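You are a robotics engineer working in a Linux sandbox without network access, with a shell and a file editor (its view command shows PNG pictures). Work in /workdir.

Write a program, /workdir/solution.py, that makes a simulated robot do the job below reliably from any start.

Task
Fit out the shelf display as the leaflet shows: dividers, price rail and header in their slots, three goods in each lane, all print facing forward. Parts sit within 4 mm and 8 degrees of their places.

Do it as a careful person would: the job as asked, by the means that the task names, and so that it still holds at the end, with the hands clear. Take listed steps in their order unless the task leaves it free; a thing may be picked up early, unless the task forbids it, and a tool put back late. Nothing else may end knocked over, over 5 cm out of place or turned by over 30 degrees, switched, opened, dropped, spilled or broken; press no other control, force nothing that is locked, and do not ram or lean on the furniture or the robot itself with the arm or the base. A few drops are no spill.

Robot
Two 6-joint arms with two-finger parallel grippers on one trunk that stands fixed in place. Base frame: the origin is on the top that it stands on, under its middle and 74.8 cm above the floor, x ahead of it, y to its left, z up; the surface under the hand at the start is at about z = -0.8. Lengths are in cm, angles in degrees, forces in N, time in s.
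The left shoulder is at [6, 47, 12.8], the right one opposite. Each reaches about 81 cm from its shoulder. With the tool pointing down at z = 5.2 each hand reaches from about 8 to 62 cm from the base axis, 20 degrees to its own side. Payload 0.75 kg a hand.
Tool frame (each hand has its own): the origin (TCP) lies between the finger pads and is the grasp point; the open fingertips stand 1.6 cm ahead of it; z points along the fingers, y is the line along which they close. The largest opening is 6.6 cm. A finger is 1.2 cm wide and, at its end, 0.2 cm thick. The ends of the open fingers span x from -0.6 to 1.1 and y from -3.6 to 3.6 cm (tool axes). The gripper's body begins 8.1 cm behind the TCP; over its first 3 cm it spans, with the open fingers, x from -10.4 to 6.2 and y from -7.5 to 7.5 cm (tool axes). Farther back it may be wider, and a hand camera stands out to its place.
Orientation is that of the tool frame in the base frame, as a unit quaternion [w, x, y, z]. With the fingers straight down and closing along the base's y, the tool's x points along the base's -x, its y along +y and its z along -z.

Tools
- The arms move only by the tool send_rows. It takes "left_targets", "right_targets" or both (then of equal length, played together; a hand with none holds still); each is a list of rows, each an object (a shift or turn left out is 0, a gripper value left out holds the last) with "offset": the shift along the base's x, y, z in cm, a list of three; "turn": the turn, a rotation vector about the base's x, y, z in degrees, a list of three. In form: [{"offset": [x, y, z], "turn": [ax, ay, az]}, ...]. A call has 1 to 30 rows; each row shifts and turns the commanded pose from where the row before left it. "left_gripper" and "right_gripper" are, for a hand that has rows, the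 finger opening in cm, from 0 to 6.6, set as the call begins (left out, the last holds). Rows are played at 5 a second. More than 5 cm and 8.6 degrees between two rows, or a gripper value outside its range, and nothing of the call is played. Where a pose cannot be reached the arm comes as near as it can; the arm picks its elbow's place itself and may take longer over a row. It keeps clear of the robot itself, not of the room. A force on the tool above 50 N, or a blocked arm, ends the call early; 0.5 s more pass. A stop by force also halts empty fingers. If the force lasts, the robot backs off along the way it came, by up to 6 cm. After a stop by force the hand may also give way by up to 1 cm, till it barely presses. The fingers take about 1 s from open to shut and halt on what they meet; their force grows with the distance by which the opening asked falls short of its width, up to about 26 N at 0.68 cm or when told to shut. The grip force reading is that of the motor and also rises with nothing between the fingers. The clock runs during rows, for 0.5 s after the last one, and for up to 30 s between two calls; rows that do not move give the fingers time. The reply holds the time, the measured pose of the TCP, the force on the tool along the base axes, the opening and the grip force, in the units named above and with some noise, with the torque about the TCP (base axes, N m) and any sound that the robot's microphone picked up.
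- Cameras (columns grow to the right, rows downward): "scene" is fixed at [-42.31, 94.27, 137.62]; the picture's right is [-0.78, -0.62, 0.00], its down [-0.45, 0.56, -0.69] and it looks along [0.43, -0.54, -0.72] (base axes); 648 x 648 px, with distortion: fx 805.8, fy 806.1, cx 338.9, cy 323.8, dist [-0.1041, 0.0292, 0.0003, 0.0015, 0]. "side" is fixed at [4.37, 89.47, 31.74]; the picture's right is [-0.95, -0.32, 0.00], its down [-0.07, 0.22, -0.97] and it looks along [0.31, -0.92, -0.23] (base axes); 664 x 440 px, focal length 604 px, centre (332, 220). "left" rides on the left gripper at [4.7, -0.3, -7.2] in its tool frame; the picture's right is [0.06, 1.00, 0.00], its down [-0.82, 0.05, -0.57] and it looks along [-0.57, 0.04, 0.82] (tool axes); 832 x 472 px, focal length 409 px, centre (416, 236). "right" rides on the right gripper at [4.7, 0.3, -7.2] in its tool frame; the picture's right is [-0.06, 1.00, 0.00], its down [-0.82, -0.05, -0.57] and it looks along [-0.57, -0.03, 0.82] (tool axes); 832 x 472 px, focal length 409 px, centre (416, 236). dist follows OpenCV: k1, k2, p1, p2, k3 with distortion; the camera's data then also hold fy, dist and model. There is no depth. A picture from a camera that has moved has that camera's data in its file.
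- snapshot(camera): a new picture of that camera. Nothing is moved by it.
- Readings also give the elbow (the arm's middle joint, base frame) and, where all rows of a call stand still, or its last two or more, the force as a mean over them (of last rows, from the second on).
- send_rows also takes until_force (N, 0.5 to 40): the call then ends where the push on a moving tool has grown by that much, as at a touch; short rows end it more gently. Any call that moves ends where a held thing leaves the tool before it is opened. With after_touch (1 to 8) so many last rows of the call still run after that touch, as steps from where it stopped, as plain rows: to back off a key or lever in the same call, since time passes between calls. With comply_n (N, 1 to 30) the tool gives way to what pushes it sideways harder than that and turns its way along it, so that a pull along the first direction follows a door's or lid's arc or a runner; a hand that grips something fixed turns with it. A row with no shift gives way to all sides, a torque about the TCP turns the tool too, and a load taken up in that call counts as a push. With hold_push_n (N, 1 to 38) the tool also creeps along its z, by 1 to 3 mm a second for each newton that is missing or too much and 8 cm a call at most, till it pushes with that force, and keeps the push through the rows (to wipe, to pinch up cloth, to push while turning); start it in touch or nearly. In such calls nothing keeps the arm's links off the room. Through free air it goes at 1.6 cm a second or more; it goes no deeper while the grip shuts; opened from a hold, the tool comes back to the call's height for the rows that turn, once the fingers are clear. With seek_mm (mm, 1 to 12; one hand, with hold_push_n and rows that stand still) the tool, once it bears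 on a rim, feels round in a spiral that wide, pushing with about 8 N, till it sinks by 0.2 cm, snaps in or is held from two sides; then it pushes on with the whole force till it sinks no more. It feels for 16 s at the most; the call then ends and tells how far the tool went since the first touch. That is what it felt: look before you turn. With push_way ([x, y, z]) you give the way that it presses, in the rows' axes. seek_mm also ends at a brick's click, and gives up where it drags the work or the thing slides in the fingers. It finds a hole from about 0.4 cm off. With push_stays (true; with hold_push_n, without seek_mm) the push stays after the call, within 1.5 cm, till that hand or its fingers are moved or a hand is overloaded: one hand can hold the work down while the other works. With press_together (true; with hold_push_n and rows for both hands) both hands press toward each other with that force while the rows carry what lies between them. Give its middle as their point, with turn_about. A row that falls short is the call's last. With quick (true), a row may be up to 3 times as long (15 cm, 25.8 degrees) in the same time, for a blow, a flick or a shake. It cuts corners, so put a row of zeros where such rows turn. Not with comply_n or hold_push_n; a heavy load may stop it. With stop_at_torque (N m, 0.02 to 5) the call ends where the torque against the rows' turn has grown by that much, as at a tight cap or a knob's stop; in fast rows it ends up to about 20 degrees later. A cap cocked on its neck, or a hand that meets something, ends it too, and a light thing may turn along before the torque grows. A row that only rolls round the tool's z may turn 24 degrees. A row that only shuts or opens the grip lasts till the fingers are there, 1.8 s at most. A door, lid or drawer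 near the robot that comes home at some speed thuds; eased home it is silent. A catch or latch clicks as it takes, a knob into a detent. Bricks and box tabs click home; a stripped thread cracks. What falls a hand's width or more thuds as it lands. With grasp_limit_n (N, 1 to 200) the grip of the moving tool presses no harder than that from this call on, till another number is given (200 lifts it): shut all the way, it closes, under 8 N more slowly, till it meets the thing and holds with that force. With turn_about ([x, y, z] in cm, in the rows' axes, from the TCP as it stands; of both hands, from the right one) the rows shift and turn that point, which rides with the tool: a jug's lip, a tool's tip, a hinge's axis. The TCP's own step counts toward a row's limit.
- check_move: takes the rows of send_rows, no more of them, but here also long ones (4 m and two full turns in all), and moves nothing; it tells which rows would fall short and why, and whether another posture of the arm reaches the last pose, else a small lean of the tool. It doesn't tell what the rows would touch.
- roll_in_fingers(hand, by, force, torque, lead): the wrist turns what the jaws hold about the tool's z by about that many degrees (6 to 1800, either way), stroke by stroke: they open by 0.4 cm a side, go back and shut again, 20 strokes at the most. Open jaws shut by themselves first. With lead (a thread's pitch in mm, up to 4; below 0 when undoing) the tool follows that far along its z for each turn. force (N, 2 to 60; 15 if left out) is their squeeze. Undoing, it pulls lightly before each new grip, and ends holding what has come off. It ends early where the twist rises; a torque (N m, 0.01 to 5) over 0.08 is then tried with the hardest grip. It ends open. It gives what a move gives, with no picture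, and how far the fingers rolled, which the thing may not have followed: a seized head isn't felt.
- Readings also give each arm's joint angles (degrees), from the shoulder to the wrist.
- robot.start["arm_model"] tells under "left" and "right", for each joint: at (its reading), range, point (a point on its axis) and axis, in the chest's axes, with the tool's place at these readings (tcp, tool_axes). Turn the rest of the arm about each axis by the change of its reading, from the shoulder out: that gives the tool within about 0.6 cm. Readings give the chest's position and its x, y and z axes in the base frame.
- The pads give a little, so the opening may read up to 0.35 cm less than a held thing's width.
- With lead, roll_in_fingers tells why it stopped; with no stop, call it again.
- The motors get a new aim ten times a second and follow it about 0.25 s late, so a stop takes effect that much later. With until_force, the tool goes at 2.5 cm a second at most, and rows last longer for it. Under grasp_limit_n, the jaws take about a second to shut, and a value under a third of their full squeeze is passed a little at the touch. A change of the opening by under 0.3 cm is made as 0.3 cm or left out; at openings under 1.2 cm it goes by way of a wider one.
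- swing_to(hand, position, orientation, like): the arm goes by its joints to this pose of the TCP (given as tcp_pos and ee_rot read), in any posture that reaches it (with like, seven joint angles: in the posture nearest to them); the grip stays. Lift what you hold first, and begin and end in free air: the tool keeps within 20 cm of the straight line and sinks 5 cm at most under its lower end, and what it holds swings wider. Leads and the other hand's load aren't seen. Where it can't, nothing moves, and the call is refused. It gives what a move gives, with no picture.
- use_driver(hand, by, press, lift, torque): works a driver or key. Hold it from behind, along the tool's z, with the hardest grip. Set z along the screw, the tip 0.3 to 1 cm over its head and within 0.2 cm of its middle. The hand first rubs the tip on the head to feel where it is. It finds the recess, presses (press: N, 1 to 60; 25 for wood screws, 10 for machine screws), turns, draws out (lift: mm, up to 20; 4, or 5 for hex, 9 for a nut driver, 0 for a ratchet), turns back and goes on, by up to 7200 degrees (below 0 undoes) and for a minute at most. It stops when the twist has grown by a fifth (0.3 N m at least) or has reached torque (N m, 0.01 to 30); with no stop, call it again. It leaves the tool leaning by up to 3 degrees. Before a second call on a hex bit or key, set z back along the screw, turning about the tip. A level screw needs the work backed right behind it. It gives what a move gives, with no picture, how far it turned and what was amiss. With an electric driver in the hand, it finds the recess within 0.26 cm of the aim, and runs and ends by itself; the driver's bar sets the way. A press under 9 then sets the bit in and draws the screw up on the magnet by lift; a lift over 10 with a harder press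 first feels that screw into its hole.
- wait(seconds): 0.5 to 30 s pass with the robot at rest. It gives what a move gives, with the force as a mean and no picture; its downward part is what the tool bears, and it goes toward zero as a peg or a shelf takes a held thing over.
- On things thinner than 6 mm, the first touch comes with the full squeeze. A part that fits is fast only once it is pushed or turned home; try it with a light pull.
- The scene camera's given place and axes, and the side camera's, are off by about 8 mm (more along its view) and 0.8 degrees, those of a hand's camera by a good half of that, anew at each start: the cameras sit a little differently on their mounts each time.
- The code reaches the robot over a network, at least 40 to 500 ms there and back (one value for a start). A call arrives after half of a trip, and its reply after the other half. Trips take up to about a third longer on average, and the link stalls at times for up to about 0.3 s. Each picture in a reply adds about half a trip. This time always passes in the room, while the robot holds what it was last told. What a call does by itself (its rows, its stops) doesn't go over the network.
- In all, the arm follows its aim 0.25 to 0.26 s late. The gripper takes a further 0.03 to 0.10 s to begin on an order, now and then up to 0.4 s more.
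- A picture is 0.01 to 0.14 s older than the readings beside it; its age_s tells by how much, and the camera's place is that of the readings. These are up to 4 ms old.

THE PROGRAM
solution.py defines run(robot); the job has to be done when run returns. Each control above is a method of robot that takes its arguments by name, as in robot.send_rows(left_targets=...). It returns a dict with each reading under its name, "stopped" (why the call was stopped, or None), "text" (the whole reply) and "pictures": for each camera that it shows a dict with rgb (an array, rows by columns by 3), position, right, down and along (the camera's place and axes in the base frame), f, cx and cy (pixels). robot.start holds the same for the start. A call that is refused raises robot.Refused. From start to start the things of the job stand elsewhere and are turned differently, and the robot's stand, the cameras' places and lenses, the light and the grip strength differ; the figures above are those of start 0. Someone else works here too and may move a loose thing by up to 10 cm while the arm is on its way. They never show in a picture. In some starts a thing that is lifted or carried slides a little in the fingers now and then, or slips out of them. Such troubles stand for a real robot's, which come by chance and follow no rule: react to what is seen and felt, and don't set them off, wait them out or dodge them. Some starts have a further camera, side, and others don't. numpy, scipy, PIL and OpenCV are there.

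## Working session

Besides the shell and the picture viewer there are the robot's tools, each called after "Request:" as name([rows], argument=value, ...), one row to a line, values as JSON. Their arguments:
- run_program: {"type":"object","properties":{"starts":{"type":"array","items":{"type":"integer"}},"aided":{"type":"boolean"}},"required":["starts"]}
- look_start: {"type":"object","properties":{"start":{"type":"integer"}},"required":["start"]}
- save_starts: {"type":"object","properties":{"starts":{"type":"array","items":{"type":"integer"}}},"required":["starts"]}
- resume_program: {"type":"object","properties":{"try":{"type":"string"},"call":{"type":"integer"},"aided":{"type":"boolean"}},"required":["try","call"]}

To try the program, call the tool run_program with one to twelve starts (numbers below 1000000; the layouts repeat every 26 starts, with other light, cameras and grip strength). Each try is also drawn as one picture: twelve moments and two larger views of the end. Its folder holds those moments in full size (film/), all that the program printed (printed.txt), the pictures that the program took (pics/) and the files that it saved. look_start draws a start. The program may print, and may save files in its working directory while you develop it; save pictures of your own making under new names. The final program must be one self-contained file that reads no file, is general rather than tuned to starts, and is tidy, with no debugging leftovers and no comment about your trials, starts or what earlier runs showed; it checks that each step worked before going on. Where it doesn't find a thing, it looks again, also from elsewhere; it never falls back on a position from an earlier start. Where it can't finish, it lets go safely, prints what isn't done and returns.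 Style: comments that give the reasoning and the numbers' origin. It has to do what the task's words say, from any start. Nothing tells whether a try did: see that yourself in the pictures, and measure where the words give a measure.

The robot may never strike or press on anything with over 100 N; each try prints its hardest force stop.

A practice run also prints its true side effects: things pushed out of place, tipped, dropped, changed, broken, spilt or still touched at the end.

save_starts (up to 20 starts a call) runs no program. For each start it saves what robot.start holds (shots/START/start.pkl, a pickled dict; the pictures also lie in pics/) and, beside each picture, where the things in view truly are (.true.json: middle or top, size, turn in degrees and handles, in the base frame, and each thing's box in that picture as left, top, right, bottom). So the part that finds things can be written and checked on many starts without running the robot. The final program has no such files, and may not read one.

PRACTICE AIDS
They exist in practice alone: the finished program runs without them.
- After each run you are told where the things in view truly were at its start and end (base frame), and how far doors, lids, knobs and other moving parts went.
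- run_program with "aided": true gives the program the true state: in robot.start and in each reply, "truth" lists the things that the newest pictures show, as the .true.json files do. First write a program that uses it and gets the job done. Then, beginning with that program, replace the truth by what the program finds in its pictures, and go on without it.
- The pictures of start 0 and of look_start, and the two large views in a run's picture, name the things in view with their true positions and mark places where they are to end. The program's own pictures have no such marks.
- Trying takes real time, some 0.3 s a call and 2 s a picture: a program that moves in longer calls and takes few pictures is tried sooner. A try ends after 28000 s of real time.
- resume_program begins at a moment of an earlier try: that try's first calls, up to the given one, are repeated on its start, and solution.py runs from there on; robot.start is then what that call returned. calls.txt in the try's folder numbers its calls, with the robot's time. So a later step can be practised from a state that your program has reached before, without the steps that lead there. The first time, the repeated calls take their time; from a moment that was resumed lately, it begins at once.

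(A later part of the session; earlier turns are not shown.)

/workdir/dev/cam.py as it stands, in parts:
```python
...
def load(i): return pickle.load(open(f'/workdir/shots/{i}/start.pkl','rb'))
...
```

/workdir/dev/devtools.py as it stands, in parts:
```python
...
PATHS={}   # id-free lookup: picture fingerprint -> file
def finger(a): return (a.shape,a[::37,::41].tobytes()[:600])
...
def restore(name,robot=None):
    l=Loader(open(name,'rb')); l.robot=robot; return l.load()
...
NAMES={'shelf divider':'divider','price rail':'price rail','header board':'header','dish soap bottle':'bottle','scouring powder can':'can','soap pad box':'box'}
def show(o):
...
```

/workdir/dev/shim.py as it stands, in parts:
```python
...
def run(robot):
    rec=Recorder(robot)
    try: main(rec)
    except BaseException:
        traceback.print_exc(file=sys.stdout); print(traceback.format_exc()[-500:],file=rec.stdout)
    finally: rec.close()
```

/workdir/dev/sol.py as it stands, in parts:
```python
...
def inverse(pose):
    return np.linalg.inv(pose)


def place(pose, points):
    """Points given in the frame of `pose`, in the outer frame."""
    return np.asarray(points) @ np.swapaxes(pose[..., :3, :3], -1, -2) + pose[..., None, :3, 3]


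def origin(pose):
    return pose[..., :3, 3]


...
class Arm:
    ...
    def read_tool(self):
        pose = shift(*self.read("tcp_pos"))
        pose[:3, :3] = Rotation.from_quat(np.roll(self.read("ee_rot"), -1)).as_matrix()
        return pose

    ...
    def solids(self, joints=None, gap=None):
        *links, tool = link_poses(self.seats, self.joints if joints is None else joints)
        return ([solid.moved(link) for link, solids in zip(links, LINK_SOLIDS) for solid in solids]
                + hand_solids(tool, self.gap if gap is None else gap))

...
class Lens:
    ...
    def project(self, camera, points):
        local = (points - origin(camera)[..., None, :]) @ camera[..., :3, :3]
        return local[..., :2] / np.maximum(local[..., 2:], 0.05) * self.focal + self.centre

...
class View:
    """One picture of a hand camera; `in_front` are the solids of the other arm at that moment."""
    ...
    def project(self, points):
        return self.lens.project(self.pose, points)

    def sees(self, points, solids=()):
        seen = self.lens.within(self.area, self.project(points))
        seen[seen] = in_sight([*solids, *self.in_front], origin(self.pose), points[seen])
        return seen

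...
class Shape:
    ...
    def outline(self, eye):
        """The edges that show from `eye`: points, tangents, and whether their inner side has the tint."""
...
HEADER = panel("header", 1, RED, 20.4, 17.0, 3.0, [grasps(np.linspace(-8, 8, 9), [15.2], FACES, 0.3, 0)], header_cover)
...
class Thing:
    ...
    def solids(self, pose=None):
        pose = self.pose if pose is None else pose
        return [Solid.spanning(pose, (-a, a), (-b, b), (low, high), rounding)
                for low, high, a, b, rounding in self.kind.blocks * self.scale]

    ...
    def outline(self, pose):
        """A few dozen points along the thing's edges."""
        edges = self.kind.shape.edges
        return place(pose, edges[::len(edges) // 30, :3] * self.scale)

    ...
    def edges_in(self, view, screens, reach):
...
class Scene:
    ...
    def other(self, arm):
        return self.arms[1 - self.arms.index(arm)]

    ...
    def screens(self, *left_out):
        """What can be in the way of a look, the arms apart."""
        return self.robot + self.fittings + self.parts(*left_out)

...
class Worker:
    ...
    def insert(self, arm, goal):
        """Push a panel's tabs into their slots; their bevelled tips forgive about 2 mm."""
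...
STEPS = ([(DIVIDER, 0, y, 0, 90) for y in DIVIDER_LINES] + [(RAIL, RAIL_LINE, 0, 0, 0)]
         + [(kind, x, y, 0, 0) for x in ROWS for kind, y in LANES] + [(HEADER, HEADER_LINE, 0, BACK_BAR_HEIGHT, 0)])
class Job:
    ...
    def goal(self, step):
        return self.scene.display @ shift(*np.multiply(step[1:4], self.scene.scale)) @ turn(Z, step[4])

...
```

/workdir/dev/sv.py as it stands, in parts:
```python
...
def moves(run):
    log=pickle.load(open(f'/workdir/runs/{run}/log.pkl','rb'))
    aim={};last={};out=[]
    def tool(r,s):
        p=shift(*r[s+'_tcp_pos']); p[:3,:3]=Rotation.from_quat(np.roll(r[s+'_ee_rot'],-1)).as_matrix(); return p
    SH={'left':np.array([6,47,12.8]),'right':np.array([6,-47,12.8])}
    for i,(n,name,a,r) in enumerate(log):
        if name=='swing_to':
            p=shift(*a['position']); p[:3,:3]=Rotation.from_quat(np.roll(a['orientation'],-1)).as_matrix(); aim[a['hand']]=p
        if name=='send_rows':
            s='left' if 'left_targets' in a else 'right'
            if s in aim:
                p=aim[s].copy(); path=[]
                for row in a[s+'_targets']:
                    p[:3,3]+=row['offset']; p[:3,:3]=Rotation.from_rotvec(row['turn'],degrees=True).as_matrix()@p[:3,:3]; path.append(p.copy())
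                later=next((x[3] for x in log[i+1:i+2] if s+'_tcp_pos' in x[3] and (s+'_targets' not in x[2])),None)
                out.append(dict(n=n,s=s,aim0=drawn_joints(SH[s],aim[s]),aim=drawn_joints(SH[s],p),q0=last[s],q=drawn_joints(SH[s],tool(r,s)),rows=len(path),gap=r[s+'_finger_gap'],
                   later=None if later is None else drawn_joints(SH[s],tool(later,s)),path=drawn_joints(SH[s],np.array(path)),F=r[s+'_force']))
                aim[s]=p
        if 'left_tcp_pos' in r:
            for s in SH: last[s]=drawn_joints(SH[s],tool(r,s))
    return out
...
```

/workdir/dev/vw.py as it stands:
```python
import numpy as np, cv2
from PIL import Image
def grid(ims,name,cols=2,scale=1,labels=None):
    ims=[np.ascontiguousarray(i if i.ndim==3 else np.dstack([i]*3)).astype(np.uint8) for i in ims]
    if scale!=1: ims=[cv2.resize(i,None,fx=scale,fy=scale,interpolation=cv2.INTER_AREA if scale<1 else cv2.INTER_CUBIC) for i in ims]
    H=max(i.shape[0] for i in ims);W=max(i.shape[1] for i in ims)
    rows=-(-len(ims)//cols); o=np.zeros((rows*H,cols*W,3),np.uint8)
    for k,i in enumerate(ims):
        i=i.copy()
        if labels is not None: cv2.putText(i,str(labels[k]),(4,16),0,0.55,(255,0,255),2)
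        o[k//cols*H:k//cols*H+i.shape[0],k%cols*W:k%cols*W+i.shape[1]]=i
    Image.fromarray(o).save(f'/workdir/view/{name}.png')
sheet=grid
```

```bash
cd /workdir/dev; cat devtools.py m_all.py build.py o.sh lg.py pv.py; ls; ls ../runs
```

```text
import sys,pickle,time,os
import numpy as np, cv2
cv2.setNumThreads(1)
np.set_printoptions(suppress=True,precision=2,linewidth=200)
class Pic(np.ndarray):
    pass
PATHS={}   # id-free lookup: picture fingerprint -> file
def finger(a): return (a.shape,a[::37,::41].tobytes()[:600])
class Saver(pickle.Pickler):
    def persistent_id(s,o):
        if isinstance(o,Recorder): return ('robot',)
        if type(o).__name__=='Kind': return ('kind',o.name)
        if isinstance(o,np.ndarray) and o.ndim==3 and o.dtype==np.uint8 and finger(o) in PATHS: return ('pic',PATHS[finger(o)])
class Loader(pickle.Unpickler):
    robot=None
    def persistent_load(s,p):
        if p[0]=='robot': return s.robot
        if p[0]=='kind':
            import sol; return [k for k in sol.PANELS+sol.GOODS if k.name==p[1]][0]
        if not hasattr(s,'c'): s.c={}
        if p[1] not in s.c:
            a=np.ascontiguousarray(cv2.imread(p[1])[...,::-1]); PATHS[finger(a)]=p[1]; s.c[p[1]]=a
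        return s.c[p[1]]
def save(o,name):
    with open(name,'wb') as f: Saver(f).dump(o)
def restore(name,robot=None):
    l=Loader(open(name,'rb')); l.robot=robot; return l.load()
class Recorder:
    def __init__(s,robot):
        s.r=robot; s.start=robot.start; s.Refused=robot.Refused; s.n=0; s.log=[]; s.truth=robot.start.get('truth')
        s.stdout=sys.stdout; sys.stdout=open('out.txt','w',buffering=1); s.t0=time.time(); s.t=0
        s.note(robot.start); Recorder.me=s
    def note(s,r):
        os.makedirs('own',exist_ok=True)
        for k,p in r.get('pictures',{}).items():
            f=PATHS[finger(p['rgb'])]=os.path.abspath(f'own/{s.n:03d}_{k}.png'); cv2.imwrite(f,p['rgb'][...,::-1])
    def __getattr__(s,name):
        f=getattr(s.r,name)
        def g(**a):
            s.n+=1
            r=f(**a); s.note(r)
            if 'truth' in r: s.truth=r['truth']
            s.t=r.get('t',s.t)
            s.log.append((s.n,name,a,{k:v for k,v in r.items() if k!='pictures'}))
            return r
        return g
    def close(s):
        pickle.dump(s.log,open('log.pkl','wb'))
        print('calls',s.n,'t',s.t,'real',round(time.time()-s.t0),'cpu',round(time.process_time()))
        sys.stdout.flush(); sys.stdout=s.stdout
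NAMES={'shelf divider':'divider','price rail':'price rail','header board':'header','dish soap bottle':'bottle','scouring powder can':'can','soap pad box':'box'}
def show(o):
    import sol
    if isinstance(o,sol.Arm): return o.side
    if isinstance(o,sol.Kind): return o.name
    if isinstance(o,sol.Thing): return f'{o.kind.name}{show(o.pose)}'
    if isinstance(o,sol.View): return os.path.basename(PATHS.get(finger(o.rgb),'view'))[:-4]
    if isinstance(o,sol.Solid): return f'solid{show(o.pose)}{o.half}'
    if isinstance(o,np.ndarray):
        if o.shape==(4,4): return '<%.2f %.2f %.2f h%.1f l%.1f>'%(*sol.origin(o),sol.heading(o),sol.lean(o))
        return str(o.round(2)) if o.size<=6 else f'#{o.shape}'
    if isinstance(o,(list,tuple)): return '['+','.join(show(x) for x in o)+']' if len(o)<7 else f'[{len(o)}]'
    if isinstance(o,float): return '%.3f'%o
    return str(o)[:40]
DEPTH=[0]
def trace(sol,skip=('Mover.waypoints','Mover.route','Mover.viewpoint','Mover.go','Mover.make_room','Finder.missing','Finder.idle_arms','Finder.look','Finder.locate','Planner.costs','Planner.stations','Planner.carrying','Planner.relay','Job.goal','Worker.overhead')):
    def wrap(name,f):
        if hasattr(f,'traced'): return f
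        def g(*a,**k):
            R=Recorder.me; t=time.process_time(); n=R.n; d=DEPTH[0]; DEPTH[0]+=1
            head=' '.join(show(x) for x in a if not type(x).__name__ in('Mover','Finder','Planner','Worker','Job','Calibration'))
            try: r=f(*a,**k); out=show(r)+(' '+show(a[0].pose) if name=='Thing.locate' else ''); return r
            except BaseException as e: out='!! '+repr(e); raise
            finally:
                DEPTH[0]-=1
                if not(name=='Mover.snap' and d and sys._getframe(1).f_code.co_name=='look') and not(name=='Mover.park' and n==R.n): print(f'{n:4d}-{R.n:<4d}'+' '*d,name.split('.')[-1],head,'->',out,'(%.1fs)'%(time.process_time()-t) if time.process_time()-t>.5 else '')
        g.traced=True; return g
    for c in ('Mover','Finder','Planner','Worker','Job'):
        C=getattr(sol,c,None)
        for k,f in list(vars(C).items()) if C else []:
            if callable(f) and not k.startswith('_') and f'{c}.{k}' not in skip and not isinstance(f,staticmethod): setattr(C,k,wrap(f'{c}.{k}',f))
    sol.Thing.locate=wrap('Thing.locate',sol.Thing.locate); sol.Calibration.solve=wrap('Calibration.solve',sol.Calibration.solve); sol.sight_leaflet=wrap('sight_leaflet',sol.sight_leaflet)
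def compare(scene,robot):
    import sol
    T={}
    for n,name,a,r in robot.log:
        for t in r.get('truth') or []: T[(t['name'],tuple(np.round(t['centre'])))]=t
    for u in scene.things:
        C=[t for t in T.values() if NAMES.get(t['name'])==u.kind.name]
        if C:
            t=min(C,key=lambda t:np.linalg.norm(np.subtract(t['centre'][:2],sol.origin(u.pose)[:2])))
            print('CMP',u.kind.name,sol.origin(u.pose)[:2]-t['centre'][:2],round(sol.wrap(sol.heading(u.pose)-t['yaw']-90,180 if u.kind.name=='divider' else 360),1))
    for t in T.values():
        if t['name']=='leaflet':
            w,d,h=t['size']; P=sol.shift(*t['centre'][:2],t['foot_top_z'][0])@sol.turn(2,t['yaw']+90); L=scene.fittings[-1]
            print('CMP leaflet',(sol.place(L.pose,np.array([[-1,-1,-1],[-1,1,-1]])*L.half)-sol.place(P,[[-d/2,-w/2,0],[-d/2,w/2,0]])).ravel())
def main(robot):
    trace(sol)
    R=open('/workdir/dev/resume.txt').read().split()
    if robot.start['t']>1:
        job=restore(f'/workdir/runs/{R[0]}/ck{R[1]}.pkl',robot); job.scene.arms[0].link.reading=robot.start; robot.n=int(R[1])
    else:
        job=Job(robot)
        for a in job.scene.arms: a.reset_aim()
        job.finder.survey()
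    bad=0
    for step in STEPS:
      for k in range(4):
        if step in job.done: break
        save(job,f'ck{robot.n}.pkl'); print('CK',robot.n,show(step),'t',robot.t)
        try: job.advance(step); print('OFF',step[0].name,difference(job.goal(step),job.done[step].pose))
        except Setback as e:
            save(job,f'ck{robot.n}.pkl'); print('SETBACK',robot.n,e); bad+=1
            if k==2 or bad>6: raise
            job.worker.recover()
    for a in job.scene.arms: job.mover.park(a)
"""build.py [dev-main]: concatenates src into dev/builds/bNNN.py and writes solution.py"""
import sys,glob,os,hashlib
src=''.join(open(f).read() for f in sorted(glob.glob('/workdir/dev/src/*.py')))
open('/workdir/dev/sol.py','w').write(src)
if len(sys.argv)>1:
    if sys.argv[1]=='-': sys.exit()
    open('/workdir/solution.py','w').write(open('/workdir/dev/shim.py').read()+open(sys.argv[1]).read())
else: open('/workdir/solution.py','w').write(src)
print(src.count('\n'),'lines')
#!/bin/bash
# o.sh RUN : print trace
sed -E "s/ #\([0-9, ]*\)//g; s/ -> None//; / (snap|choose|inspect|watch|measure_hold|last_look|release|advance|come_over) /d" /workdir/runs/$1/out.txt | cut -c1-${2:-170}
"""lg.py RUN a b: readings of calls a..b in calibrated frame"""
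import sys,pickle,glob,re
sys.path.insert(0,'/workdir/dev')
import sol
from sol import *
from devtools import *
run=sys.argv[1]; a,b=int(sys.argv[2]),int(sys.argv[3])
log=pickle.load(open(f'/workdir/runs/{run}/log.pkl','rb'))
ck=sorted(glob.glob(f'/workdir/runs/{run}/ck*.pkl'),key=lambda f:int(re.findall(r'ck(\d+)',f)[0]))[0]
job=restore(ck); arms={x.side:x for x in job.scene.arms}
for n,name,args,r in log:
    if a<=n<=b:
        if name!='send_rows': print(n,name,args); continue
        side='left' if 'left_targets' in args else 'right'; A=arms[side]; A.link.reading=r
        rows=args[side+'_targets']
        print(n,side,len(rows),'d',np.sum([x['offset'] for x in rows],0),'->',show(A.tool),'F',r[side+'_force'],'gap',r[side+'_finger_gap'],r[side+'_grasp_force'],'t',r['t'],r['stopped'] or '',{k:v for k,v in args.items() if 'targets' not in k} or '', r.get('sound') or '')
import sys,glob,cv2
sys.path.insert(0,'/workdir/dev')
from vw import sheet
F=[glob.glob(f'/workdir/runs/{sys.argv[1]}/own/{int(n):03d}_*')[0] for n in sys.argv[2:]]
sheet([cv2.imread(f)[...,::-1] for f in F],'a',1 if len(F)<2 else 2 if len(F)<7 else 3,1 if len(F)<3 else .8 if len(F)<7 else .6,labels=[f.split('/')[-1] for f in F])
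__pycache__
aims.py
avg.py
ba.py
base0.py
build.py
calfit.py
calx.py
calx2.py
calx3.py
cam.py
cols.py
devtools.py
ed.py
errm.py
fing.py
grip.py
gripviews.pkl
kin.py
lg.py
m_a.py
m_all.py
m_b.py
m_cal.py
m_survey.py
m_x.py
o.sh
o1
o2
off.py
pv.py
rect.py
resume.txt
room.py
servo.py
sheet.py
shim.py
sol.py
src
sv.py
sv2.py
sv3.py
sv4.py
t1.py
t10.py
t11.py
t12.py
t13.py
t14.py
t15.py
t2.py
t3.py
t4.py
t5.py
t6.py
t7.py
t8.py
t9.py
tcal.py
tfit.py
truths.py
unwrap_bottle.npy
unwrap_can.npy
vw.py
002_start1
004_start0
005_start0
006_start0
006_start5
007_start0
008_start0
009_start0
010_start0
011_start0
012_start0
012_start17
012_start18
012_start21
012_start7
012_start9
013_start17
013_start9
014_start0
014_start3
015_start0
016_start0
017_start0
018_start17
018_start3
018_start9
022_start0
022_start17
022_start21
022_start3
022_start7
022_start9
```

```bash
cd /workdir/dev; ./o.sh 022_start21 | tail -75
```

```text
 912-912     locate header<46.90 -6.62 7.08 h-5.1 l0.6> [911_left,912_right] [35] -> [0.531,0.531] <46.66 -6.60 7.09 h-4.7 l0.6> 
 912-913    put right <46.58 -6.62 6.64 h-4.8 l0.0> 0.200 
 913-918    put right <46.13 -6.58 6.39 h-4.8 l0.0> 0.080 
 922-922     locate header<46.62 -6.31 7.44 h-5.0 l1.1> [921_left,922_right] [35] -> [0.517,0.517] <46.60 -6.32 7.46 h-4.8 l1.0> 
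 922-923    put right <47.03 -6.65 6.64 h-4.8 l0.0> 0.200 
 923-925    put right <46.58 -6.62 6.39 h-4.8 l0.0> 0.080 
 929-929     locate header<47.05 -6.41 7.24 h-5.9 l0.9> [928_left,929_right] [35] -> [0.555,0.555] <47.04 -6.40 7.18 h-5.9 l1.0> 
 929-930    put right <46.43 -6.60 6.64 h-4.8 l0.0> 0.200 
 930-932    put right <45.98 -6.57 6.39 h-4.8 l0.0> 0.080 
 936-936     locate header<46.09 -5.92 7.41 h-4.8 l1.4> [935_left,936_right] [35] -> [0.490,0.490] <46.15 -5.94 7.44 h-4.9 l1.4> 
 882-936   insert right <46.28 -6.59 2.92 h-4.8 l0.0> -> !! Setback('the tabs of the header miss their slots') (1.1s)
SETBACK 936 the tabs of the header miss their slots
 937-937   rise left 
 937-939   rise right 
 936-939  recover  
CK 939 [header,8.500,0,2.000,0] t 1859.8
 939-939   plan header<46.18 -6.08 19.65 h-4.9 l1.3> <46.28 -6.59 2.92 h-4.8 l0.0> -> [3.652,[right,<-0.05 -0.12 15.04 h-89.1 l129.9>,0.312,0.000],None,None] 
 941-943      look left [17,36] -> [943_left] 
 944-944      locate header<46.89 -6.50 7.83 h-4.7 l0.3> [943_left,944_right] [35] -> [0.448,0.448] <46.79 -6.50 8.43 h-3.0 l1.3> 
 939-944    bring right <46.28 -6.59 2.92 h-4.8 l0.0> <46.88 -6.64 7.74 h-4.8 l0.0> -> [left,right] 
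 944-945    put right <46.73 -6.63 6.64 h-4.8 l0.0> 0.200 
 945-951    put right <46.28 -6.59 6.39 h-4.8 l0.0> 0.080 
 955-955     locate header<46.54 -6.14 7.64 h-4.5 l1.3> [954_left,955_right] [35] -> [0.501,0.501] <46.52 -6.18 7.16 h-6.0 l0.9> 
 955-956    put right <46.73 -6.63 6.64 h-4.8 l0.0> 0.200 
 956-960    put right <46.28 -6.59 6.39 h-4.8 l0.0> 0.080 
 964-964     locate header<46.53 -6.51 7.23 h-5.3 l0.5> [963_left,964_right] [35] -> [0.486,0.486] <46.57 -6.47 7.15 h-5.7 l0.5> 
 964-966    put right <46.88 -6.64 6.64 h-4.8 l0.0> 0.200 
 966-971    put right <46.43 -6.60 6.39 h-4.8 l0.0> 0.080 
 975-975     locate header<46.71 -6.45 7.37 h-5.3 l0.6> [974_left,975_right] [35] -> [0.501,0.501] <46.72 -6.47 7.41 h-5.1 l0.6> 
 975-977    put right <46.58 -6.62 6.64 h-4.8 l0.0> 0.200 
 977-978    put right <46.13 -6.58 6.39 h-4.8 l0.0> 0.080 
 982-982     locate header<46.35 -6.50 7.38 h-5.2 l0.5> [981_left,982_right] [35] -> [0.478,0.478] <46.33 -6.50 7.39 h-5.2 l0.5> 
 982-983    put right <47.03 -6.65 6.64 h-4.8 l0.0> 0.200 
 983-985    put right <46.58 -6.62 6.39 h-4.8 l0.0> 0.080 
 989-989     locate header<46.90 -6.48 7.31 h-5.2 l0.9> [988_left,989_right] [35] -> [0.509,0.509] <46.88 -6.51 7.27 h-5.3 l0.7> 
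 989-990    put right <46.43 -6.60 6.64 h-4.8 l0.0> 0.200 
 990-992    put right <45.98 -6.57 6.39 h-4.8 l0.0> 0.080 
 996-996     locate header<46.27 -6.34 7.44 h-5.4 l0.8> [995_left,996_right] [35] -> [0.474,0.474] <46.27 -6.33 7.47 h-5.3 l1.0> 
 939-996   insert right <46.28 -6.59 2.92 h-4.8 l0.0> -> !! Setback('the tabs of the header miss their slots') (1.1s)
SETBACK 996 the tabs of the header miss their slots
 997-997   rise left 
 997-999   rise right 
 996-999  recover  
CK 999 [header,8.500,0,2.000,0] t 1947.2
 999-999   plan header<46.04 -6.42 19.45 h-4.9 l0.8> <46.28 -6.59 2.92 h-4.8 l0.0> -> [3.658,[right,<0.00 -0.07 14.98 h-89.7 l129.9>,0.312,0.000],None,None] 
1001-1003     look left [17,36] -> [1003_left] 
1004-1004     locate header<46.97 -6.55 7.51 h-4.8 l0.2> [1003_left,1004_right] [35] -> [0.370,0.370] <47.61 -7.28 5.67 h-3.7 l2.6> 
 999-1004   bring right <46.28 -6.59 2.92 h-4.8 l0.0> <46.88 -6.64 7.74 h-4.8 l0.0> -> [left,right] 
1004-1006   put right <46.73 -6.63 6.64 h-4.8 l0.0> 0.200 
1006-1008   put right <46.28 -6.59 6.39 h-4.8 l0.0> 0.080 
1012-1012    locate header<47.03 -5.83 4.79 h-5.8 l2.7> [1011_left,1012_right] [35] -> [0.591,0.591] <46.28 -5.34 6.54 h-7.2 l3.7> 
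1015-1015    locate header<47.42 -5.13 6.49 h-5.9 l5.1> [1014_left,1015_right] [35] -> [0.513,0.513] <47.21 -5.14 6.43 h-8.5 l4.3> 
1018-1018    locate header<46.92 -4.89 6.60 h-5.5 l5.5> [1017_left,1018_right] [35] -> [0.557,0.557] <47.09 -4.82 6.64 h-4.9 l6.1> 
 999-1018  insert right <46.28 -6.59 2.92 h-4.8 l0.0> -> !! Setback('the header does not go into its slots') (0.7s)
SETBACK 1018 the header does not go into its slots
Traceback (most recent call last):
  File "solution.py", line 10, in run
    try: main(rec)
         ~~~~^^^^^
  File "solution.py", line 28, in main
    try: job.advance(step); print('OFF',step[0].name,difference(job.goal(step),job.done[step].pose))
         ~~~~~~~~~~~^^^^^^
  File "/workdir/dev/devtools.py", line 72, in g
    try: r=f(*a,**k); out=show(r)+(' '+show(a[0].pose) if name=='Thing.locate' else ''); return r
           ~^^^^^^^^
  File "/workdir/dev/sol.py", line 1836, in advance
    self.worker.insert(arm, goal) if kind in PANELS else self.worker.set_down(arm, goal, 2.0)
    ~~~~~~~~~~~~~~~~~~^^^^^^^^^^^
  File "/workdir/dev/devtools.py", line 72, in g
    try: r=f(*a,**k); out=show(r)+(' '+show(a[0].pose) if name=='Thing.locate' else ''); return r
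           ~^^^^^^^^
  File "/workdir/dev/sol.py", line 1777, in insert
    raise Setback(f"the {thing.kind.name} does not go into its slots")
sol.Setback: the header does not go into its slots
calls 1018 t 1977.7 real 1321 cpu 49
```

View /workdir/start0/pics/000_scene.png

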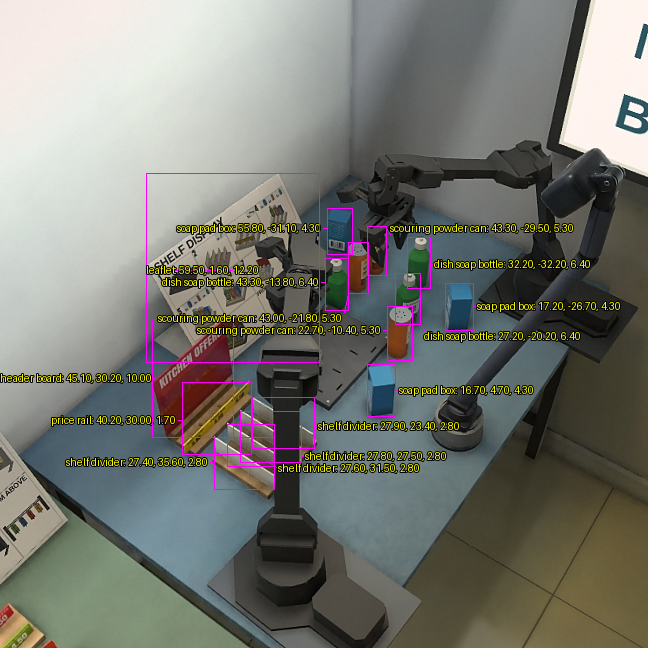

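```bash
cd /workdir/dev; ./o.sh 022_start21 | grep -n "CK.*header" ; ./o.sh 022_start21 | awk '/CK.*header/{c++} c==1' | head -48; python pv.py 022_start21 943 944 954 955 1003 1004
```

```text
507:CK 794 [header,8.500,0,2.000,0] t 1613.2
570:SETBACK 936 the tabs of the header miss their slots
574:CK 939 [header,8.500,0,2.000,0] t 1859.8
598:SETBACK 996 the tabs of the header miss their slots
602:CK 999 [header,8.500,0,2.000,0] t 1947.2
613:SETBACK 1018 the header does not go into its slots
CK 794 [header,8.500,0,2.000,0] t 1613.2
 794-796    look left [18,34] -> [796_left] 
 796-798    look left [18,34] -> [798_left] 
 798-798    locate header<51.83 22.08 3.07 h-4.5 l0.9> [796_left,798_left] [35] -> [0.762,0.762] <52.11 22.12 2.87 h-4.7 l1.1> 
 798-798   plan header<52.11 22.12 2.87 h-4.7 l1.1> <46.28 -6.59 2.92 h-4.8 l0.0> -> [10.416,[left,<0.00 4.94 15.84 h90.0 l120.0>,0.312,0.444],None,None] 
 800-800     locate header<52.11 22.12 2.87 h-4.7 l1.1> [800_left] [35] -> [0.375,0.375] <52.04 22.15 2.87 h-4.9 l1.2> 
 803-804    close_on header<52.04 22.15 2.87 h-4.9 l1.2> [left,<0.00 4.94 15.84 h90.0 l120.0>,0.312,0.444] 
 804-806    rise left 
 798-806   pick header<52.11 22.12 2.87 h-4.7 l1.1> [left,<0.00 4.94 15.84 h90.0 l120.0>,0.312,0.444] 
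 806-806   plan header<51.97 22.33 19.74 h-5.0 l1.9> <46.28 -6.59 2.92 h-4.8 l0.0> -> [8.311,[left,<0.00 4.94 15.84 h90.0 l120.0>,0.312,0.444],<37.44 -4.98 21.77 h-4.0 l0
 806-808    park right 
 811-813     look right [17,36] -> [813_right] 
 813-813     locate header<37.03 -4.94 21.89 h-4.2 l0.5> [811_left,813_right] [35] -> [0.749,0.749] <37.07 -5.04 21.87 h-4.5 l0.6> 
 815-815     locate header<37.07 -5.04 21.87 h-4.5 l0.6> [815_right] [35] -> [0.348,0.348] <37.10 -5.07 21.87 h-4.4 l0.6> 
 822-823    close_on header<37.10 -5.07 21.87 h-4.4 l0.6> [right,<0.00 -4.87 16.11 h-90.0 l140.0>,0.312,0.444] 
 806-825   hand_over header<51.97 22.33 19.74 h-5.0 l1.9> [8.311,[left,<0.00 4.94 15.84 h90.0 l120.0>,0.312,0.444],<37.44 -4.98 21.77 h-4.0 l0.4>,[right,<0.00 -4.87 16.11
 825-825   plan header<37.10 -5.07 21.87 h-4.4 l0.6> <46.28 -6.59 2.92 h-4.8 l0.0> -> [3.851,[right,<0.00 -4.87 16.11 h-90.0 l140.0>,0.312,0.444],None,None] 
 825-827      park left 
 830-833      look left [17,36] -> [833_left] 
 834-834      locate header<46.97 -6.90 6.89 h-4.9 l1.1> [833_left,834_right] [35] -> [0.527,0.527] <47.07 -6.80 6.96 h-4.8 l0.8> 
 825-834    bring right <46.28 -6.59 2.92 h-4.8 l0.0> <46.88 -6.64 7.74 h-4.8 l0.0> -> [left,right] (0.8s)
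 834-836    put right <46.73 -6.63 6.64 h-4.8 l0.0> 0.200 
 836-840    put right <46.28 -6.59 6.39 h-4.8 l0.0> 0.080 
 844-844     locate header<46.47 -6.09 7.42 h-5.1 l1.2> [843_left,844_right] [35] -> [0.462,0.462] <46.39 -6.54 7.29 h-5.1 l0.6> 
 844-845    put right <46.73 -6.63 6.64 h-4.8 l0.0> 0.200 
 845-850    put right <46.28 -6.59 6.39 h-4.8 l0.0> 0.080 
 854-854     locate header<46.53 -6.18 7.39 h-4.9 l1.1> [853_left,854_right] [35] -> [0.478,0.478] <46.48 -6.47 7.36 h-4.9 l0.0> 
 854-855    put right <46.88 -6.64 6.64 h-4.8 l0.0> 0.200 
 855-857    put right <46.43 -6.60 6.39 h-4.8 l0.0> 0.080 
 861-861     locate header<46.68 -6.44 3.00 h-5.1 l0.5> [860_left,861_right] [35] -> [0.463,0.463] <46.45 -6.58 3.02 h-5.0 l0.5> 
 863-864    rise right 
 825-864   insert right <46.28 -6.59 2.92 h-4.8 l0.0> (1.2s)
 864-867    look right [18,34] -> [867_right] 
 867-869    look right [18,34] -> [869_right] 
 869-869    locate header<46.40 -6.57 3.03 h-5.0 l0.6> [867_right,869_right] [35] -> [0.544,0.544] <46.15 -6.20 1.77 h-5.6 l0.3> 
 869-869   plan header<46.15 -6.20 1.77 h-5.6 l0.3> <46.28 -6.59 2.92 h-4.8 l0.0> -> [4.789,[right,<0.00 -0.76 15.98 h-90.0 l130.0>,0.312,0.000],None,None] 
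 871-871     locate header<46.15 -6.20 1.77 h-5.6 l0.3> [871_right] [35] -> [0.144,0.144] <46.94 -6.05 1.76 h-7.7 l0.3> 
 879-880    close_on header<46.94 -6.05 1.76 h-7.7 l0.3> [right,<0.00 -0.76 15.98 h-90.0 l130.0>,0.312,0.000] 
 880-882    rise right 
 869-882   pick header<46.15 -6.20 1.77 h-5.6 l0.3> [right,<0.00 -0.76 15.98 h-90.0 l130.0>,0.312,0.000] 
 882-882   plan header<46.99 -6.45 18.54 h-7.7 l1.0> <46.28 -6.59 2.92 h-4.8 l0.0> -> [3.643,[right,<0.00 -0.76 15.98 h-90.0 l130.0>,0.312,0.000],None,None] 
 884-886      look left [17,36] -> [886_left] 
 887-887      locate header<46.80 -6.90 7.22 h-4.9 l0.8> [886_left,887_right] [35] -> [0.556,0.556] <46.94 -7.24 8.15 h-4.4 l0.5> 
 882-887    bring right <46.28 -6.59 2.92 h-4.8 l0.0> <46.88 -6.64 7.74 h-4.8 l0.0> -> [left,right] 
 887-888    put right <46.73 -6.63 6.64 h-4.8 l0.0> 0.200 
 888-893    put right <46.28 -6.59 6.39 h-4.8 l0.0> 0.080 
 897-897     locate header<46.42 -6.35 6.81 h-4.9 l0.7> [896_left,897_right] [35] -> [0.487,0.487] <46.57 -6.64 6.77 h-5.0 l0.6> 
 897-897    put right <46.73 -6.63 6.64 h-4.8 l0.0> 0.200 
```

View /workdir/view/a.png

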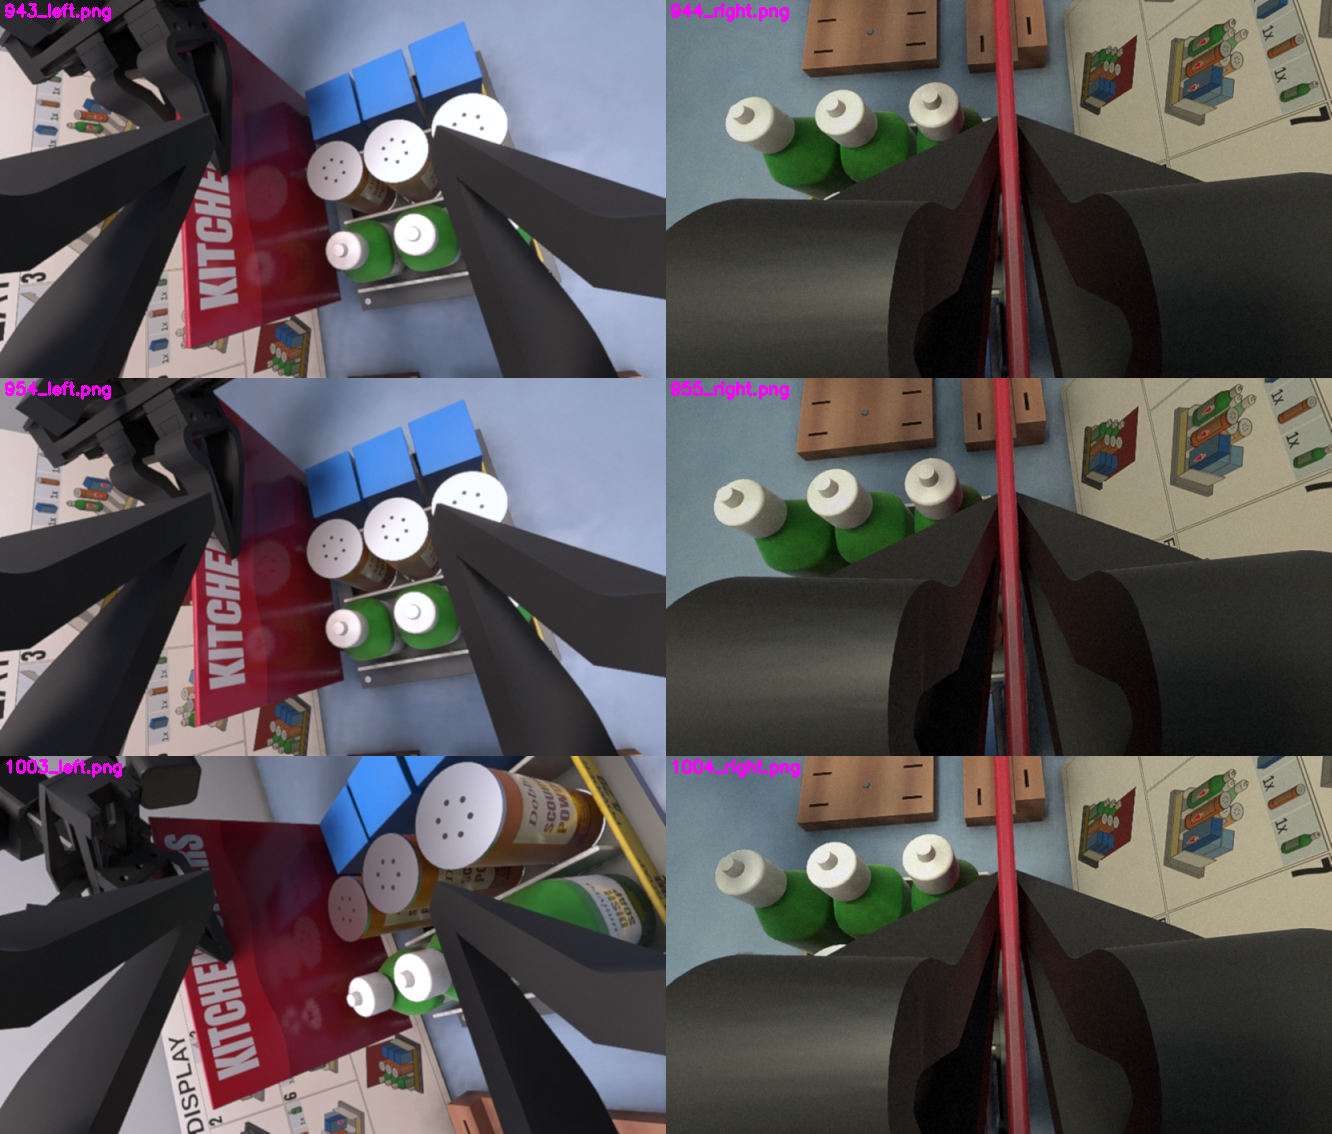

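```bash
cd /workdir/dev; cat off.py vw.py shim.py ed.py; cat t15.py | head -30; ls ../runs/022_start21 | tr '\n' ' '
```

```text
from sol import *
import sol
from devtools import *
from vw import sheet
import json,glob
NAMES={'shelf divider':'divider','price rail':'rail','header board':'header','dish soap bottle':'bottle','scouring powder can':'can','soap pad box':'box','leaflet':'leaflet'}
def truths(views):
    T={}
    for v in views:
        for t in v.truth or []:
            if t['name'] in NAMES: T[(t['name'],tuple(t['centre']))]=t
    return [(NAMES[t['name']],shift(*t['centre'][:2],t['foot_top_z'][0])@turn(Z,t['yaw']+90),t) for t in T.values()]
def survey(n,run='012'):
    f=f'/workdir/runs/{run}_start{n}/survey2.pkl'
    if os.path.exists(f): return restore(f)
    scene,cal,views=restore(f'/workdir/runs/{run}_start{n}/survey.pkl')
    for a in cal.arms:
        a.drawn=np.array([shift(*a.shoulder), shift(), shift(ELBOW_STEP, 0, UPPER_ARM), shift(z=FOREARM), shift(), shift(), a.given_mount]); a.assume(np.zeros((7,6)))
    for v in views: v.joints=v.read_joints; v.reckon_pose()
    cal=Calibration(cal.arms)
    for i,v in enumerate(views):
        cal.add(v)
        if i in(1,3): cal.solve()
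    t=time.time(); D,s=cal.solve(); print('solve',time.time()-t,cal.base,len(cal.fingers),*[a.flaws[6] for a in cal.slots],[t['foot_top_z'][0] for k,P,t in truths(views) if k=='box'][0])
    save((D,s,views),f); return D,s,views
STARTS=(0,9,17,7,21,18)
KINDS={'divider':DIVIDER,'rail':RAIL,'header':HEADER,'box':BOX,'can':CAN,'bottle':BOTTLE}
def overlay(v,things,screens=(),crop=True,z=2,reach=.3):
    im=cv2.resize(np.clip(v.rgb*1.2,0,255).astype(np.uint8),None,fx=z,fy=z); allp=[]
    P=lambda q:tuple(((q+.5)*z-.5).round().astype(int).tolist())
    for t in things:
        e=t.edges_in(v,screens,reach)
        pts=place(t.pose,t.kind.shape.outline(origin(inverse(t.pose)@v.pose)/t.scale)[0]*t.scale); pts=v.project(pts[v.sees(pts,screens)]); allp+=list(pts)
        for q in (e.pixels if e else []): cv2.circle(im,P(q),2,(255,0,255),-1)
        for q in pts: cv2.circle(im,P(q),1,(0,255,255),-1)
    if crop and allp:
        lo=np.maximum(np.min(allp,0)-15,0).astype(int)*z; hi=(np.max(allp,0)+15).astype(int)*z; im=im[lo[1]:hi[1],lo[0]:hi[0]]
        f=min(1,480/max(im.shape)); im=cv2.resize(im,None,fx=f,fy=f,interpolation=cv2.INTER_AREA)
    return im
def aligned(n):
    """things at true poses, moved into the calibrated frame"""
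    f=f'/workdir/runs/012_start{n}/aligned.pkl'
    D,s,views=survey(n); T=[(k,P,t) for k,P,t in truths(views) if k!='leaflet']
    things=[Thing(KINDS[k],P@shift(z=-KINDS[k].blocks[0,0]*s),s) for k,P,t in T]
    if os.path.exists(f): G=restore(f)
    else:
        A=[];B=[]
        for t in things:
            if t.kind not in (BOX,CAN,BOTTLE): continue
            scr=[x for u in things if u is not t for x in u.solids()]
            V=sorted(views,key=lambda v:-v.sees(t.points(),scr).mean()/norm(origin(v.pose)-origin(t.pose))**.5)[:6]
            u=Thing(t.kind,t.pose,s); u.fit(V,np.array([1,1,.5,.3,.3,1]),scr); A.append(origin(t.pose)); B.append(origin(u.pose))
        A=np.array(A);B=np.array(B)
        r=least_squares(lambda x:(place(motion(x),A)-B).ravel(),np.zeros(6),loss='soft_l1',f_scale=.1); G=motion(r.x); print('gauge',r.x,np.abs(r.fun).reshape(-1,3).max(0)); save(G,f)
    for t in things: t.pose=G@t.pose
    return D,s,views,things,G
import numpy as np, cv2
from PIL import Image
def grid(ims,name,cols=2,scale=1,labels=None):
    ims=[np.ascontiguousarray(i if i.ndim==3 else np.dstack([i]*3)).astype(np.uint8) for i in ims]
    if scale!=1: ims=[cv2.resize(i,None,fx=scale,fy=scale,interpolation=cv2.INTER_AREA if scale<1 else cv2.INTER_CUBIC) for i in ims]
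    H=max(i.shape[0] for i in ims);W=max(i.shape[1] for i in ims)
    rows=-(-len(ims)//cols); o=np.zeros((rows*H,cols*W,3),np.uint8)
    for k,i in enumerate(ims):
        i=i.copy()
        if labels is not None: cv2.putText(i,str(labels[k]),(4,16),0,0.55,(255,0,255),2)
        o[k//cols*H:k//cols*H+i.shape[0],k%cols*W:k%cols*W+i.shape[1]]=i
    Image.fromarray(o).save(f'/workdir/view/{name}.png')
sheet=grid
import os
os.environ['OPENBLAS_NUM_THREADS']='1'
import sys,pickle,time,traceback
sys.path.insert(0,'/workdir/dev')
import sol
from sol import *
from devtools import *
def run(robot):
    rec=Recorder(robot)
    try: main(rec)
    except BaseException:
        traceback.print_exc(file=sys.stdout); print(traceback.format_exc()[-500:],file=rec.stdout)
    finally: rec.close()
def sub(f,a,b):
    import glob
    f=glob.glob(f'/workdir/dev/src/{f}*.py')[0] if len(f)<3 else f
    s=open(f).read(); assert s.count(a)==1,(f,a,s.count(a)); open(f,'w').write(s.replace(a,b))
def between(f,a,z,b):
    import glob
    f=glob.glob(f'/workdir/dev/src/{f}*.py')[0] if len(f)<3 else f
    s=open(f).read(); assert s.count(a)==1,(f,a,s.count(a)); i=s.index(a); j=s.index(z,i+1) if z else len(s); open(f,'w').write(s[:i]+b+s[j:])
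import sys; sys.path.insert(0,'/workdir/dev')
from sol import *; from devtools import *
j=restore('/workdir/runs/022_start17/ck335.pkl'); s=j.scene; L,R=s.arms
rail=[t for t in s.things if t.kind is RAIL][0]; hd=[t for t in s.things if t.kind is HEADER][0]
print(show(rail),show(hd),show(inverse(rail.pose)@hd.pose))
p=j.planner.plan(rail,j.goal(STEPS[4])); print(show(p)); print(p.first.grasp)
tools=shift(z=np.arange(22.))@rail.pose@p.first.grasp
for g in (1.1,6.6): print(L.room(np.nan_to_num(L.joints_for(tools)),s.obstacles(),g))
calls.txt ck1018.pkl ck122.pkl ck177.pkl ck306.pkl ck310.pkl ck350.pkl ck386.pkl ck445.pkl ck479.pkl ck517.pkl ck558.pkl ck592.pkl ck63.pkl ck637.pkl ck677.pkl ck711.pkl ck753.pkl ck794.pkl ck936.pkl ck939.pkl ck996.pkl ck999.pkl film film.png log.pkl out.txt own pics printed.txt solution.py 
```

```bash
cd /workdir/dev; cat > rp.py <<'EOF'
"""Replay helpers: rebuild views and truth of a finished run."""
import sys,pickle,glob,re,os
sys.path.insert(0,'/workdir/dev')
import sol
from sol import *
from devtools import *
from vw import sheet
class Run:
    def __init__(s,run):
        s.dir=f'/workdir/runs/{run}'; s.log={n:(name,a,r) for n,name,a,r in pickle.load(open(s.dir+'/log.pkl','rb'))}
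        s.cks=sorted(int(re.findall(r'ck(\d+)',f)[0]) for f in glob.glob(s.dir+'/ck*.pkl'))
    def job(s,n):
        s.j=restore(f'{s.dir}/ck{max([c for c in s.cks if c<=n] or s.cks[:1])}.pkl'); return s.j
    def reading(s,n):
        while 'left_tcp_pos' not in s.log[n][2]: n-=1
        return s.log[n][2]
    def view(s,n):
        side=s.log[n][1]['camera']; sc=s.j.scene; arm=[a for a in sc.arms if a.side==side][0]; arm.link.reading=s.reading(n)
        f=f'{s.dir}/own/{n:03d}_{side}.png'; rgb=np.ascontiguousarray(cv2.imread(f)[...,::-1]); PATHS[finger(rgb)]=f
        P=arm.read_tool@arm.given_mount
        return View(arm,dict(rgb=rgb,position=origin(P),right=P[:3,0],down=P[:3,1],along=P[:3,2]),arm.gap,sc.other(arm).solids())
    def truth(s,n,kind=None):
        return [t for t in s.log[n][2].get('truth') or [] if kind is None or NAMES.get(t['name'])==kind]
def overlay(v,things,screens=(),crop=False,z=2,reach=.3):
    im=cv2.resize(np.clip(v.rgb*1.2,0,255).astype(np.uint8),None,fx=z,fy=z); allp=[]
    P=lambda q:tuple(((q+.5)*z-.5).round().astype(int).tolist())
    for t in things:
        e=t.edges_in(v,screens,reach)
        pts=place(t.pose,t.kind.shape.outline(origin(inverse(t.pose)@v.pose)/t.scale)[0]*t.scale); pts=v.project(pts[v.sees(pts,screens)]); allp+=list(pts)
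        for q in (e.pixels if e else []): cv2.circle(im,P(q),3,(0,255,0),-1)
        for q in pts: cv2.circle(im,P(q),2,(0,255,255),-1)
    if crop and allp:
        lo=np.maximum(np.min(allp,0)-25,0).astype(int)*z; hi=(np.max(allp,0)+25).astype(int)*z; im=im[lo[1]:hi[1],lo[0]:hi[0]]
        f=min(1,600/max(im.shape)); im=cv2.resize(im,None,fx=f,fy=f,interpolation=cv2.INTER_AREA)
    return im
EOF
cat > t16.py <<'EOF'
from rp import *
R=Run('022_start21'); j=R.job(800); s=j.scene
print(show(s.display),s.scale)
for n in (796,813,833,843,853,860,867,869,886,896,943,954):
    print(n,[{k:v for k,v in t.items() if k not in('name','box')} for t in R.truth(n,'header')])
print([ (t['name'],t['centre'],t['yaw']) for t in R.truth(867)])
H=[t for t in s.things if t.kind is HEADER][0]; H.pose=j.goal(STEPS[-1])
V=[R.view(n) for n in (860,867,869)]
sheet([overlay(v,[H],s.screens(H),reach=.7) for v in V],'a',2,.5)
EOF
python t16.py
```

```text
<37.48 -5.85 0.84 h-4.8 l0.0> 1.0390838129688191
796 [{'centre': [52.1, 22.2, 10.4], 'size': [21.2, 0.3, 20.8], 'yaw': -95.0, 'tilt': 2, 'foot_top_z': [-0.1, 20.8]}]
813 [{'centre': [37.1, -4.9, 29.3], 'size': [21.2, 0.3, 20.8], 'yaw': -94.0, 'tilt': 1, 'foot_top_z': [18.8, 39.8]}]
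833 [{'centre': [47.2, -6.5, 14.4], 'size': [21.2, 0.3, 20.8], 'yaw': -95.0, 'tilt': 1, 'foot_top_z': [3.8, 24.9]}]
843 [{'centre': [46.4, -6.2, 14.7], 'size': [21.2, 0.3, 20.8], 'yaw': -95.0, 'tilt': 1, 'foot_top_z': [4.2, 25.2]}]
853 [{'centre': [46.5, -6.2, 14.8], 'size': [21.2, 0.3, 20.8], 'yaw': -95.0, 'tilt': 0, 'foot_top_z': [4.3, 25.2]}]
860 [{'centre': [46.6, -6.3, 10.4], 'size': [21.2, 0.3, 20.8], 'yaw': -95.0, 'tilt': 1, 'foot_top_z': [-0.1, 20.8]}]
867 [{'centre': [46.7, -6.3, 10.4], 'size': [21.2, 0.3, 20.8], 'yaw': -95.0, 'tilt': 2, 'foot_top_z': [-0.1, 20.8]}]
869 [{'centre': [46.7, -6.3, 10.4], 'size': [21.2, 0.3, 20.8], 'yaw': -95.0, 'tilt': 2, 'foot_top_z': [-0.1, 20.8]}]
886 [{'centre': [46.9, -7.1, 15.5], 'size': [21.2, 0.3, 20.8], 'yaw': -95.0, 'tilt': 1, 'foot_top_z': [5.0, 26.0]}]
896 [{'centre': [46.4, -6.4, 14.2], 'size': [21.2, 0.3, 20.8], 'yaw': -95.0, 'tilt': 1, 'foot_top_z': [3.7, 24.7]}]
943 [{'centre': [46.8, -6.2, 15.2], 'size': [21.2, 0.3, 20.8], 'yaw': -95.0, 'tilt': 1, 'foot_top_z': [4.7, 25.7]}]
954 [{'centre': [46.6, -6.0, 14.4], 'size': [21.2, 0.3, 20.8], 'yaw': -97.0, 'tilt': 1, 'foot_top_z': [3.9, 24.9]}]
[('shelf divider', [37.3, -9.1, 3.0], -5.0), ('shelf divider', [36.9, -15.9, 3.0], -5.0), ('shelf divider', [38.4, 4.6, 3.0], -5.0), ('shelf divider', [37.9, -2.2, 3.0], -5.0), ('price rail', [29.3, -5.0, 1.9], -95.0), ('header board', [46.7, -6.3, 10.4], -95.0), ('dish soap bottle', [33.0, 1.6, 8.4], -95.0), ('dish soap bottle', [43.4, 0.8, 8.4], -95.0), ('dish soap bottle', [38.1, 1.2, 8.4], -93.0), ('scouring powder can', [37.7, -5.5, 7.2], -94.0), ('scouring powder can', [32.3, -5.1, 7.2], -94.0), ('scouring powder can', [43.0, -5.9, 7.2], -94.0), ('soap pad box', [37.2, -12.6, 6.2], -94.0), ('soap pad box', [31.8, -12.2, 6.2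], -95.0), ('soap pad box', [42.3, -12.8, 6.2], -93.0), ('leaflet', [63.5, -2.6, 12.6], -96.0)]
```

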